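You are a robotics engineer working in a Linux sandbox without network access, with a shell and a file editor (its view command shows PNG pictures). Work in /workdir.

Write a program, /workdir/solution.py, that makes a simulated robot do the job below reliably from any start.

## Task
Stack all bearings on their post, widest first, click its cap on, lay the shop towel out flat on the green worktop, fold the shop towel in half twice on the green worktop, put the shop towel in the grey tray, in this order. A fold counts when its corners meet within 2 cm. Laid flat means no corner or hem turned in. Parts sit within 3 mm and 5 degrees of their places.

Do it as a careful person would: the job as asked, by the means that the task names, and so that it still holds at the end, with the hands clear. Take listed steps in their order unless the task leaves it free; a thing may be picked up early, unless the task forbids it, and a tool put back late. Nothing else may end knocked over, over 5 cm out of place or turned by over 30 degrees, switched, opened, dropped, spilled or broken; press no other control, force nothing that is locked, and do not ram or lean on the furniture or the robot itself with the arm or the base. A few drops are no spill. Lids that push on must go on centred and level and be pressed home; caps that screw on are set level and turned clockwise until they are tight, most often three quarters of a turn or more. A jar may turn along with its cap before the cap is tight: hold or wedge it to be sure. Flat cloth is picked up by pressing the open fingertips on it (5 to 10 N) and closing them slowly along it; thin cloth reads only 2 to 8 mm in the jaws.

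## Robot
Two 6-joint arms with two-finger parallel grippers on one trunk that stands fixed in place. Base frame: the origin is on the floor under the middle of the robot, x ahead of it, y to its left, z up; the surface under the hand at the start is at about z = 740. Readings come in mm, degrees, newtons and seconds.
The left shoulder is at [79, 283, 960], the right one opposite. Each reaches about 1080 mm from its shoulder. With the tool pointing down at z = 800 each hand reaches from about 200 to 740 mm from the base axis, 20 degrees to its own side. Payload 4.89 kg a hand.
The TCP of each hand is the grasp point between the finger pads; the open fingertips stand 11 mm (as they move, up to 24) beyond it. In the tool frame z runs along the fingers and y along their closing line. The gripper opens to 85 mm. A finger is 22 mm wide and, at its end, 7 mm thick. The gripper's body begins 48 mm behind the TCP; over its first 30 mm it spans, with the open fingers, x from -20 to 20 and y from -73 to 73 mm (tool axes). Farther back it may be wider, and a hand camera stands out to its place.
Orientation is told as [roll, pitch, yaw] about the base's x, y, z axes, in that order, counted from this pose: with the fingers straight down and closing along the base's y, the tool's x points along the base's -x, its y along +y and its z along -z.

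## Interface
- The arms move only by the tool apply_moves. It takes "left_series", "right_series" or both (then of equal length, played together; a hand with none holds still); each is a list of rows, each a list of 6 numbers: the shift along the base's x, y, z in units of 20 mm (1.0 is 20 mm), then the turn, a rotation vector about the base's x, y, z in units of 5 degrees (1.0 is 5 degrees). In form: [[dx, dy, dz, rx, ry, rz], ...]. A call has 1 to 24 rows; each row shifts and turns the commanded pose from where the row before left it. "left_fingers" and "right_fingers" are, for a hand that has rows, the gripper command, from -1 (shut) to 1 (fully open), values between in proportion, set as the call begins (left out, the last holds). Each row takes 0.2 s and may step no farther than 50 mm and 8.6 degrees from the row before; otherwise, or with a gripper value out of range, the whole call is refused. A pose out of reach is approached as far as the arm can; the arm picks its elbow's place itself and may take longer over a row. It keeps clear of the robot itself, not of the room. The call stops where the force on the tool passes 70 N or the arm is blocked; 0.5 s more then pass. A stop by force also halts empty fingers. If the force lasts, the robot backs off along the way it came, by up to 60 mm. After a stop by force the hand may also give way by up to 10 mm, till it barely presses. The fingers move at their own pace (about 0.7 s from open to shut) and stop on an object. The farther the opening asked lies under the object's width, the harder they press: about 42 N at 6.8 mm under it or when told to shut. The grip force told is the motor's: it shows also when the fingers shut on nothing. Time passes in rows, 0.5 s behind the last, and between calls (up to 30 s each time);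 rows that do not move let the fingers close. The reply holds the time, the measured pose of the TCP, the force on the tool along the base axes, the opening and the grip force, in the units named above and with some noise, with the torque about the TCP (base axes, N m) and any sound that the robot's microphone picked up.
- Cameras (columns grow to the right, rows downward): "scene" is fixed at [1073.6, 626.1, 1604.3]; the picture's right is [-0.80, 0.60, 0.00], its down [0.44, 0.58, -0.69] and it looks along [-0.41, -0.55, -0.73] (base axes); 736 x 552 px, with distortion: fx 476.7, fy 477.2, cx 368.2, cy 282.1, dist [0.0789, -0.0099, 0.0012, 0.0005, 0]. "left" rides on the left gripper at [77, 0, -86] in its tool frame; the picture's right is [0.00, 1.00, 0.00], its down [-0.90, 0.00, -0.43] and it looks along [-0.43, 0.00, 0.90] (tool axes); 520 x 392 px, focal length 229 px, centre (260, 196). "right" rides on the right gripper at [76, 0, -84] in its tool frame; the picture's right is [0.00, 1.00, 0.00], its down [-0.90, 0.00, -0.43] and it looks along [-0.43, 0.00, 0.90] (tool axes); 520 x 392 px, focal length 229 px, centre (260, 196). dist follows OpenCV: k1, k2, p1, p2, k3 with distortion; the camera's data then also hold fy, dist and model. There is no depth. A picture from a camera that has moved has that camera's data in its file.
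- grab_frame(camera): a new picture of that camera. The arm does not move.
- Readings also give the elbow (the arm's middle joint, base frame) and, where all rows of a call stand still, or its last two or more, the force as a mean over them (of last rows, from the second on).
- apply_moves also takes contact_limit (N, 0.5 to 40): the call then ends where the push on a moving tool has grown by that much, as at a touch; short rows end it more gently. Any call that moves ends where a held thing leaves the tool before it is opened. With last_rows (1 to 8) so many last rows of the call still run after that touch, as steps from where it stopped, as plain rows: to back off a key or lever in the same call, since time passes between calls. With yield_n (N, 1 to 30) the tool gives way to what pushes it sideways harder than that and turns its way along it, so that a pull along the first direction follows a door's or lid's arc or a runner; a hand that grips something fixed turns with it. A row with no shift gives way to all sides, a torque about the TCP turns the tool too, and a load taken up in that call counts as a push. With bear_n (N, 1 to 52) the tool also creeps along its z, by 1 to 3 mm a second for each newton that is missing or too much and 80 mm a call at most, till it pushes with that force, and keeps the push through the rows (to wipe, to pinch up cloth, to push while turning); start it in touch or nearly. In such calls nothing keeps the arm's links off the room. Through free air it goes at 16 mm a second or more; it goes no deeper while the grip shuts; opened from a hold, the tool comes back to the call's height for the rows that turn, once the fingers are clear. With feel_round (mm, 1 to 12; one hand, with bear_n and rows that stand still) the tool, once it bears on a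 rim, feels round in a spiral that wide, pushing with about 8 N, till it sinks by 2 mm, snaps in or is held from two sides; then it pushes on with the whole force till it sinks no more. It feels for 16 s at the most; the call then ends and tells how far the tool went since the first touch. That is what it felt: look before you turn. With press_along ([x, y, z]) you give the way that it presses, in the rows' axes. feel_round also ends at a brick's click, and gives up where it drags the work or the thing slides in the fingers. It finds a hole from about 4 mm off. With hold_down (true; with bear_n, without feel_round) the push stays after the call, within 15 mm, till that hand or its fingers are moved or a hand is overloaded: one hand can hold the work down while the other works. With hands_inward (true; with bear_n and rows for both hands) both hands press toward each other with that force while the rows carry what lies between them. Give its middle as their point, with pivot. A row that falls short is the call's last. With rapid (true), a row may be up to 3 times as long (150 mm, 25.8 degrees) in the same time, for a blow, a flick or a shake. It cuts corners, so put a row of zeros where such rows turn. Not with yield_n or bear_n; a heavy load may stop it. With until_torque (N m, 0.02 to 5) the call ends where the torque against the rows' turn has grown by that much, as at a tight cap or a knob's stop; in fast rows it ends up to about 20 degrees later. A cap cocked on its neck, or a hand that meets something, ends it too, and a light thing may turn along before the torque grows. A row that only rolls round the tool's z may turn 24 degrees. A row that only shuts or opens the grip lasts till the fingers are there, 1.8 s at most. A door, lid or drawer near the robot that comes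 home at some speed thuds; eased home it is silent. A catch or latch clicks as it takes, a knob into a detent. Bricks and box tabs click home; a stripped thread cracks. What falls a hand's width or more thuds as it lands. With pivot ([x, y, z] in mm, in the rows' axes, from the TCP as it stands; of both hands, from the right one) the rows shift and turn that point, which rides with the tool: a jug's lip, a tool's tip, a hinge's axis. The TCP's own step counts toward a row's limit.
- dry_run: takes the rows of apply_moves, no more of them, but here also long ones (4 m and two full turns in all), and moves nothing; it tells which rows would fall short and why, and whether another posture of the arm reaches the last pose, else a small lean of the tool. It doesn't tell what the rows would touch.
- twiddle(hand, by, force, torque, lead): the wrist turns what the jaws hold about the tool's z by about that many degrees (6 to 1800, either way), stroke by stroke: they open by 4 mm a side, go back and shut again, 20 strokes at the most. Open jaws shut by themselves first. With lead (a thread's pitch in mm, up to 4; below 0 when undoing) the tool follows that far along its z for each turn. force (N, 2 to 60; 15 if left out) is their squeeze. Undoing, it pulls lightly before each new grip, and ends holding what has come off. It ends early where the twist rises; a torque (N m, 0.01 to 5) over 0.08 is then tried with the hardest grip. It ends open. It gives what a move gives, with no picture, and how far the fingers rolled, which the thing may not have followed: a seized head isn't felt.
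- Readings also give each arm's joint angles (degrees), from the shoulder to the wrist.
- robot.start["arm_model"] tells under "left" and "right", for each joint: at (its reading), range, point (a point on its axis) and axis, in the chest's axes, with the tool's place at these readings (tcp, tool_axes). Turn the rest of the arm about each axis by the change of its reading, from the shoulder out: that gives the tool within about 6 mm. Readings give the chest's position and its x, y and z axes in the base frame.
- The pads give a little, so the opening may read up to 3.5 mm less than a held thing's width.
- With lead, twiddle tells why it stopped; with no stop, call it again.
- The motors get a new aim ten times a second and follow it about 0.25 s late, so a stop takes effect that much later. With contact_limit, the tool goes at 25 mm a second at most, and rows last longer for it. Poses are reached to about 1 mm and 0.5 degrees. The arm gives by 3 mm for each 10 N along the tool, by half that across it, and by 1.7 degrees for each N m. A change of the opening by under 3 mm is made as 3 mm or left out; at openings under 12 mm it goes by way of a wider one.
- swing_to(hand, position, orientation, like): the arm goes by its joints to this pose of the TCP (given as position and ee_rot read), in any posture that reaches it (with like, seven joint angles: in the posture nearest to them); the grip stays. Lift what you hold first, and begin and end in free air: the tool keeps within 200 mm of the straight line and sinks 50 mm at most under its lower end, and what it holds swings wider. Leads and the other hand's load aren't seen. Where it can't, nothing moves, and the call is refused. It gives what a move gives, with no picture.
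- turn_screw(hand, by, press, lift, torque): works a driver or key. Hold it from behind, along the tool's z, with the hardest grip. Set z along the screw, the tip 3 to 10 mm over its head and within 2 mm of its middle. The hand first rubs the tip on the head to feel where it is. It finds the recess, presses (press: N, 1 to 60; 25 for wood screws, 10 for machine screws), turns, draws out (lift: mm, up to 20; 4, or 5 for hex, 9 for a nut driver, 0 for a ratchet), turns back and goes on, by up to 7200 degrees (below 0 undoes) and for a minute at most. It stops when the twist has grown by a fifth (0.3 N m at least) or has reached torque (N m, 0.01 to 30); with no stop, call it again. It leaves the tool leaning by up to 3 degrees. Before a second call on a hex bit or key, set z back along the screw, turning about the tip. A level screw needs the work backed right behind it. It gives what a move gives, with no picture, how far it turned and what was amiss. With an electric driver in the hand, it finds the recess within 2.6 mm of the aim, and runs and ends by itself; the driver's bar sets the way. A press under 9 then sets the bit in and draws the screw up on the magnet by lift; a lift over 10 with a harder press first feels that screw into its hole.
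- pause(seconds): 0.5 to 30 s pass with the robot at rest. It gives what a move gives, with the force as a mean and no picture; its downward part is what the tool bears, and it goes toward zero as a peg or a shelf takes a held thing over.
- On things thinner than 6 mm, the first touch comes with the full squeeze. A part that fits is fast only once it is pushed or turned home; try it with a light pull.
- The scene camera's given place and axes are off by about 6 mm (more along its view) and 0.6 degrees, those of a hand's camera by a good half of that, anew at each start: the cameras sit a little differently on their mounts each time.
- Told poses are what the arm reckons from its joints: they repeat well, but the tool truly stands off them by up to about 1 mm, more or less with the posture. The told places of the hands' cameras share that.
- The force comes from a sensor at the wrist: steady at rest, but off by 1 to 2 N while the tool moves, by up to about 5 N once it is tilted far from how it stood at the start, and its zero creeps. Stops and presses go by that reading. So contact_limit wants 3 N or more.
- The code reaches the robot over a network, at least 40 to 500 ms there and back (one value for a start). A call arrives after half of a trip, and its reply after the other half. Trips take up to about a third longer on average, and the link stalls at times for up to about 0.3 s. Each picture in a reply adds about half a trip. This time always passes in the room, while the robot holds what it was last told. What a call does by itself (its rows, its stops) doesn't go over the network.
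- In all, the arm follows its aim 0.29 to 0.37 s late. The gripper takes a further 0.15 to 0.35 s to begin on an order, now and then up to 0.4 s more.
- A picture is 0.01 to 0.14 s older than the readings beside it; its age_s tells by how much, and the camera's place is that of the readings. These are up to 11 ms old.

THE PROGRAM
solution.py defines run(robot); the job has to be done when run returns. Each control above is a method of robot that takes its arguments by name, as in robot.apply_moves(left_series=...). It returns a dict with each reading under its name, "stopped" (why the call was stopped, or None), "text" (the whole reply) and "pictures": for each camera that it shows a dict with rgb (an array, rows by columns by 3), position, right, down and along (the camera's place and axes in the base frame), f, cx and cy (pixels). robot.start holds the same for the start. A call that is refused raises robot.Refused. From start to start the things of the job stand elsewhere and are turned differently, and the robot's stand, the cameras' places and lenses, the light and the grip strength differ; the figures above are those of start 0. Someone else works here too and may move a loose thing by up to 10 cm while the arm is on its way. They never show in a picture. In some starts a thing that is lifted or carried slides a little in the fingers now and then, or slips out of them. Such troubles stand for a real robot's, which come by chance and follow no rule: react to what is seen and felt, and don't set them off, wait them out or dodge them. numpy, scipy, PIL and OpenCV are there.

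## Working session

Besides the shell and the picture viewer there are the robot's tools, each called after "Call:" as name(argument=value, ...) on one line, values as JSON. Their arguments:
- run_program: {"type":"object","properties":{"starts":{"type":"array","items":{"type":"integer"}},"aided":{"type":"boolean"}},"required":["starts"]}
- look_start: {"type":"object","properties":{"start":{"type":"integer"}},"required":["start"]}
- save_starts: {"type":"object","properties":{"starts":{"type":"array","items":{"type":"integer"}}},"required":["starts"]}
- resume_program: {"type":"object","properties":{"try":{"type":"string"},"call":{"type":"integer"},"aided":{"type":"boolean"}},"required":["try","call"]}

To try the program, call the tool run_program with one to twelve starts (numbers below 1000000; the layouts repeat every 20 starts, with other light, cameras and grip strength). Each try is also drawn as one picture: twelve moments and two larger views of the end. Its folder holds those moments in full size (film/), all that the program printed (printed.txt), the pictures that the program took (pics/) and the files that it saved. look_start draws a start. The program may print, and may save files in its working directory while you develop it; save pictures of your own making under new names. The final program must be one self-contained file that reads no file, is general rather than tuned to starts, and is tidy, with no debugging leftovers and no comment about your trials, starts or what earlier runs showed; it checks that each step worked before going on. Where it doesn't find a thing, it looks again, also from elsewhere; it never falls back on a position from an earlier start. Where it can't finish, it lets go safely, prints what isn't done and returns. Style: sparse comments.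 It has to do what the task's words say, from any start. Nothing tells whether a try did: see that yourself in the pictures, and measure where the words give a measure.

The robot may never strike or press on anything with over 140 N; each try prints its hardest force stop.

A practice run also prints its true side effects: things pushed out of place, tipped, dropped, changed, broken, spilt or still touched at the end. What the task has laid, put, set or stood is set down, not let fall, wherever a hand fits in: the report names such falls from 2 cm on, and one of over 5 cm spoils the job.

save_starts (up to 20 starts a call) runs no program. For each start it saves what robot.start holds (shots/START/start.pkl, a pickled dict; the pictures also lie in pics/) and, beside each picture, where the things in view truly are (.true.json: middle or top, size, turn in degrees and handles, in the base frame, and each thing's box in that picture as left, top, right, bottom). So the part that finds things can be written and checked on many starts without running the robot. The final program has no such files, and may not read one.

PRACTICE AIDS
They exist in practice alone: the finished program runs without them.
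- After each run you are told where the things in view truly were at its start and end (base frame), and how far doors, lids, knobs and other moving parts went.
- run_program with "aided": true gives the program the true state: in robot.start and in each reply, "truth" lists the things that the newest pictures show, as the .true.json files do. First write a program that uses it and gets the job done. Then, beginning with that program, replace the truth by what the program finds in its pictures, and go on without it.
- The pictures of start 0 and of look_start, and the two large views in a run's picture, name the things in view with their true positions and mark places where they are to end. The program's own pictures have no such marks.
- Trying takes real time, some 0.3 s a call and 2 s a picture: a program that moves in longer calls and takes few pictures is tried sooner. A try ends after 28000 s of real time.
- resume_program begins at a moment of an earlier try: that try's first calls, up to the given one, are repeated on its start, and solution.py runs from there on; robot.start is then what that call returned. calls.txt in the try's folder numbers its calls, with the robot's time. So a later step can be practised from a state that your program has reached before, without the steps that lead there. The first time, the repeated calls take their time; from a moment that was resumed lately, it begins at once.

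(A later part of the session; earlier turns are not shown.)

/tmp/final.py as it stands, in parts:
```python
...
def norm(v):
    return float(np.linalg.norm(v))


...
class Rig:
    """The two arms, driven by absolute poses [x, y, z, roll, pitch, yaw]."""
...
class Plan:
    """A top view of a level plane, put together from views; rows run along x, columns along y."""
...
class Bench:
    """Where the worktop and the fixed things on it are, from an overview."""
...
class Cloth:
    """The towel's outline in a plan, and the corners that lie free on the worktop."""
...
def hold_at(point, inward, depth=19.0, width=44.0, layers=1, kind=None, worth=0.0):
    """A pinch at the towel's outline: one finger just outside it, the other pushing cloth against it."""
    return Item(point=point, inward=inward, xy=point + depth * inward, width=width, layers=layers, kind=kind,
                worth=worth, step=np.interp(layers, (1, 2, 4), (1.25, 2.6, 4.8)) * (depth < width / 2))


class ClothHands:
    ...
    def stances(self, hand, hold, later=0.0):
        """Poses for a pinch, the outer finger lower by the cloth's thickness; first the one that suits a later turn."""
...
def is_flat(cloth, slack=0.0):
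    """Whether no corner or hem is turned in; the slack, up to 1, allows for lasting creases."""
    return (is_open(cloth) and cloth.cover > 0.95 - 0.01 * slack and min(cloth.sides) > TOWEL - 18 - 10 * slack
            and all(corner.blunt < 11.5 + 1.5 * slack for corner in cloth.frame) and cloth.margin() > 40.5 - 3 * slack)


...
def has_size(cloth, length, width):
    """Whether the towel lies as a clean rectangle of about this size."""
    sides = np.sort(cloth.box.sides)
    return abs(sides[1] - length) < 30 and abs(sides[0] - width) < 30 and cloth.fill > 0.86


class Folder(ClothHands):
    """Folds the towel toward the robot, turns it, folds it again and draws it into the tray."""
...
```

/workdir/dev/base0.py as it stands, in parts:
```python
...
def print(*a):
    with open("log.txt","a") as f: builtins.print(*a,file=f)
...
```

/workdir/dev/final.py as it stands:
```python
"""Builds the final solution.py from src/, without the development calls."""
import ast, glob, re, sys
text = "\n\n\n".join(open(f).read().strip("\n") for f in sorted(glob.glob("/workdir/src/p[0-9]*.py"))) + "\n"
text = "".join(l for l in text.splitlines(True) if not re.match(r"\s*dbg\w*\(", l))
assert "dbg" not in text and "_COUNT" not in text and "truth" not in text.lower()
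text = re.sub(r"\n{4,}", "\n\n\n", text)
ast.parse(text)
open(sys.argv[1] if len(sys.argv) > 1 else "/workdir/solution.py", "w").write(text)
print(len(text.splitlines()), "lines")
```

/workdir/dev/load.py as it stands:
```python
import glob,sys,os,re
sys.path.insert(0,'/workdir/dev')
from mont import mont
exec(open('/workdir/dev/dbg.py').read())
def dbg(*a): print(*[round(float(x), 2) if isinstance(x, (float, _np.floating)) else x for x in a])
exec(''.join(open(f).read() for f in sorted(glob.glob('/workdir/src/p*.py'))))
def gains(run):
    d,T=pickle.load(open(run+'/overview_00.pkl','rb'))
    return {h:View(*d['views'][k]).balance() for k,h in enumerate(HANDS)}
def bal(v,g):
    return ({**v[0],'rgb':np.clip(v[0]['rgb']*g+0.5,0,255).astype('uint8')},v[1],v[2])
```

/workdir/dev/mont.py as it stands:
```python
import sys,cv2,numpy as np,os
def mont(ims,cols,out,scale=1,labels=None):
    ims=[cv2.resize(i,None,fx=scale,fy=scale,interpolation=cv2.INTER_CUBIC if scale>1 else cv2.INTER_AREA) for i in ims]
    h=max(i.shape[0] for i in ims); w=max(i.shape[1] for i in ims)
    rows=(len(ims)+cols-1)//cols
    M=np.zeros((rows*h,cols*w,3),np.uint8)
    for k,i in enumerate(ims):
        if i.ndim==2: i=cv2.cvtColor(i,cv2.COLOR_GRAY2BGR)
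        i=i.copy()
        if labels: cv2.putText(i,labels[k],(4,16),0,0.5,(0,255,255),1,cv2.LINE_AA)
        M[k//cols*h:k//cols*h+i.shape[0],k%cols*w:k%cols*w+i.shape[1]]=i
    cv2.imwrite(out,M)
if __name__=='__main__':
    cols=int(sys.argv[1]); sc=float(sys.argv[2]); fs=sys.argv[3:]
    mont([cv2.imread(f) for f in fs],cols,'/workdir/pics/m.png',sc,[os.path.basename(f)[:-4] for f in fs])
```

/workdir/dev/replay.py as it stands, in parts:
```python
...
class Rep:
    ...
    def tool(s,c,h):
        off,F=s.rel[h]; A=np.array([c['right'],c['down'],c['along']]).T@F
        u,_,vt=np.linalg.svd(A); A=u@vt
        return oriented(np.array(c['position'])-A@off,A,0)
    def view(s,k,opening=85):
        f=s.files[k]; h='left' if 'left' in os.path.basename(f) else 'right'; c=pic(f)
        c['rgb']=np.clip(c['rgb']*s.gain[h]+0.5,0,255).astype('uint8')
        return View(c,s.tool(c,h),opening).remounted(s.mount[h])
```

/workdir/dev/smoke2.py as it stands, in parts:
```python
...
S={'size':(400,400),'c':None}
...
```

```bash
cd /workdir; python dev/final.py; cat > /tmp/t8.py <<'E'
exec(open('/workdir/dev/replay.py').read())
def dbg(*a): pass
os.makedirs('/tmp/s8',exist_ok=True)
for s in map(int,sys.argv[1:]):
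    r=Rep(f'/workdir/runs/047_start{s}')
    b=Bench([r.view(j) for j in (1,3,4,5,6,7)])
    rig=Item(neutral_yaw=Rig.neutral_yaw,reaches=lambda *a,**k:True); H=Folder(rig,b,0)
    cams=[json.load(open(f[:-4]+'.json')) for f in r.files]; S=[]
    for k in range(len(cams)-1):
        if 'right' not in r.files[k] or 'right' not in r.files[k+1]: continue
        a,c=r.tool(cams[k],'right'),r.tool(cams[k+1],'right')
        if abs(a[2]-1090)<3 and abs(c[2]-1070)<3: S.append((k,a[0]+70,a[1]))
    seq=[];lost=0;n=0;keep={}
    for k,x,y in S[-8:]:
        vs=[r.view(k),r.view(k+1)]; c=Cloth(Plan(vs,(x-330,y-330),(x+380,y+330),742))
        kind='F' if is_flat(c,1) else 'H' if has_size(c,400,200) else 'Q' if has_size(c,200,200) else '-'
        last=k==S[-1][0]
        if kind!='-' and not last:
            for q in c.frame:
                for hold in (hold_at(q.end,q.inward,18,48,4),hold_at(q.tip,q.inward,19,46,2),hold_at(q.tip,q.inward,41,64,2)):
                    new=len(H.stances('right',hold)); b.astride=lambda *a:False; old=len(H.stances('right',hold)); del b.astride
                    n+=1; lost+= old>new
        seq.append('%d%s'%(r.T[k],kind))
        name={'F':'0','H':'1','Q':'2'}.get(kind) if not last else '3'
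        if name and (name=='0' or name not in keep or keep.get('0',-1)>keep[name]):
            keep[name]=k; w=250 if name in '01' else 190
            v=np.clip(Plan(vs,c.box.centre-w,c.box.centre+w,746,w/125).rgb,0,255).astype('uint8')
            cv2.imwrite(f'/tmp/s8/{s}_{name}.jpg',cv2.resize(v,(250,250))[...,::-1])
    print(s,*seq,'| stances lost',lost,'of',n,flush=True)
E
(timeout 100 python /tmp/t8.py 178 179 180 181 182 > /tmp/a.txt 2>&1 &) ; timeout 100 python /tmp/t8.py 184 185 186 188 > /tmp/b.txt 2>&1; sleep 5; cat /tmp/a.txt /tmp/b.txt; python dev/mont.py 8 0.9 /tmp/s8/*.jpg
python - <<'E'
import numpy as np
C={178:[[495,-413,753],[496,-414,762],[499,-419,759],[498,-414,745]],179:[[657,-406,764],[667,-407,748],[668,-423,750],[663,-419,768]],180:[[700,-457,749],[701,-459,748],[705,-467,758],[700,-460,761]],181:[[608,-477,748],[605,-480,761],[598,-475,757],[602,-478,746]],182:[[605,-356,750],[609,-359,757],[594,-356,757],[604,-356,748]],184:[[646,-432,746],[650,-437,745],[646,-447,752],[647,-436,757]],185:[[415,-383,754],[418,-381,752],[416,-391,771],[419,-376,751]],186:[[552,-505,755],[555,-504,757],[549,-504,763],[548,-503,751]],188:[[562,-434,752],[554,-429,757],[560,-430,745],[581,-433,757]]}
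for s,c in C.items():
    c=np.array(c); d=c[:,None]-c; print(s,np.linalg.norm(d,axis=-1).max().round(1),np.linalg.norm(d[...,:2],axis=-1).max().round(1))
E
for a in "0 0" "1 1"; do timeout 60 python dev/smoke2.py $a; echo rc $?; done
```

```text
2066 lines
178 1424- 1444- 1502F 1587H 1614H 1698Q 1727Q 1766Q | stances lost 0 of 60
Traceback (most recent call last):
  File "/tmp/t8.py", line 6, in <module>
    b=Bench([r.view(j) for j in (1,3,4,5,6,7)])
  File "<string>", line 684, in __init__
  File "<string>", line 694, in guesses
Unfinished: the board or the tray is not in sight
184 534- 583- 614F 685H 710H 786Q 818Q 853Q | stances lost 0 of 60
185 1568- 1610- 1658F 1727H 1752H 1821Q 1851Q 1886Q | stances lost 0 of 60
186 1577F 1623- 1653F 1719H 1743H 1810Q 1843Q 1875Q | stances lost 0 of 72
188 1408F 1435F 1465F 1526H 1549H 1615Q 1636Q 1668Q | stances lost 0 of 84
178 17.1 7.2
179 24.6 20.2
180 14.4 11.2
181 15.4 10.2
182 15.3 15.3
184 16.2 15.0
185 25.2 15.3
186 12.1 7.1
188 27.3 27.3
rc 0
rc 0
```

View /workdir/pics/m.png

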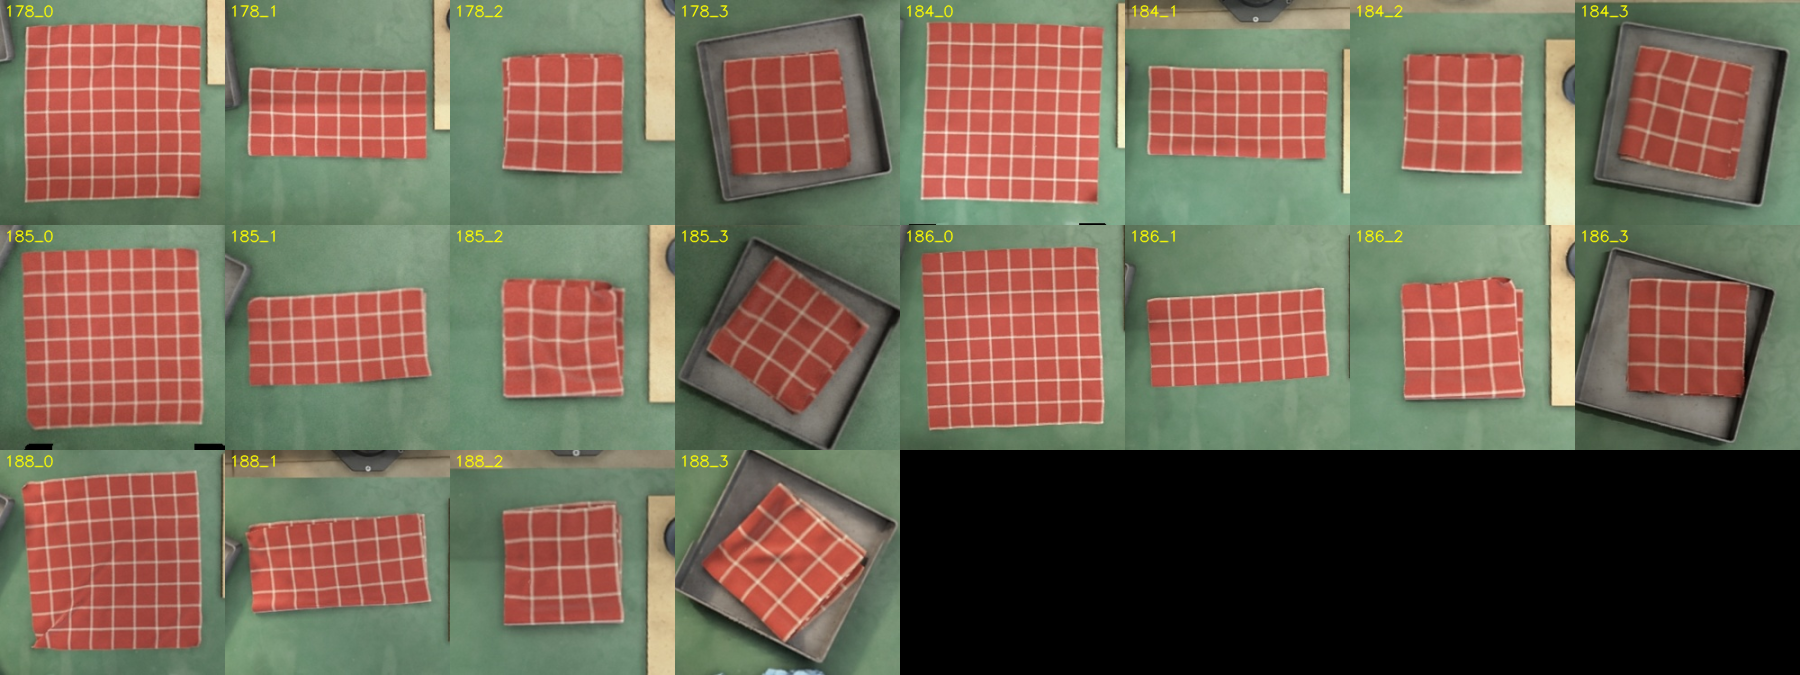

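```bash
cd /workdir; rm /tmp/s8/*; (timeout 60 python /tmp/t8.py 180 181 > /tmp/a.txt 2>&1 &) ; timeout 60 python /tmp/t8.py 182 > /tmp/b.txt 2>&1; sleep 8; cat /tmp/a.txt /tmp/b.txt; python dev/mont.py 4 1.0 /tmp/s8/*.jpg; cat runs/047_start18[0-2]/printed.txt; diff dev/final_046.py solution.py; grep -nE "open\(|pickle|dbg|truth" solution.py | grep -v is_open; python -c "
import importlib.util as u; s=u.spec_from_file_location('s','/workdir/solution.py'); m=u.module_from_spec(s); s.loader.exec_module(m); print(m.run)"
```

```text
180 1630- 1677- 1726F 1796H 1822H 1890Q 1920Q 1953Q | stances lost 0 of 60
181 723F 759F 797F 873H 900H 978Q 1013Q 1049Q | stances lost 0 of 84
182 1344- 1362F 1416F 1485H 1510H 1586Q 1619Q 1652Q | stances lost 0 of 72
730a731,736
>     def astride(self, p, opening):
>         """Whether the tray's wall would be between the fingers at this pose."""
>         jaws = np.array(list(itertools.product((-11, 0, 11), np.linspace(-0.5, 0.5, 9) * opening, [tip_reach(opening)])))
>         beyond = outside(self.tray, p[:3] + jaws @ axes(p).T)
>         return beyond.min() < 2 and beyond.max() > -8
> 
1428c1434,1435
<         return [p for p in poses if abs(p[5] - middle) + abs(later) / 2 < 172 and self.bench.gap(p, hold.width) > self.margin]
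---
>         return [p for p in poses if abs(p[5] - middle) + abs(later) / 2 < 172
>                 and self.bench.gap(p, hold.width) > self.margin and not self.bench.astride(p, hold.width)]
2017c2024
< TOWEL_TIME = 1500.0
---
> TOWEL_TIME = 3200.0
<function run at 0x7fcaa5c7fce0>
```

View /workdir/pics/m.png

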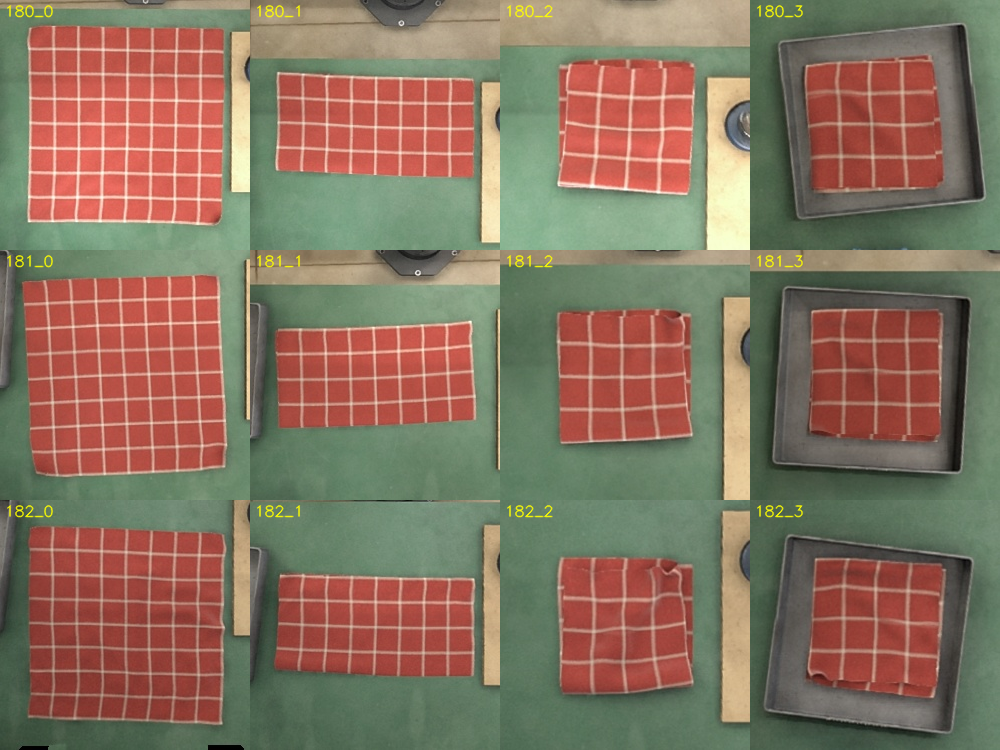

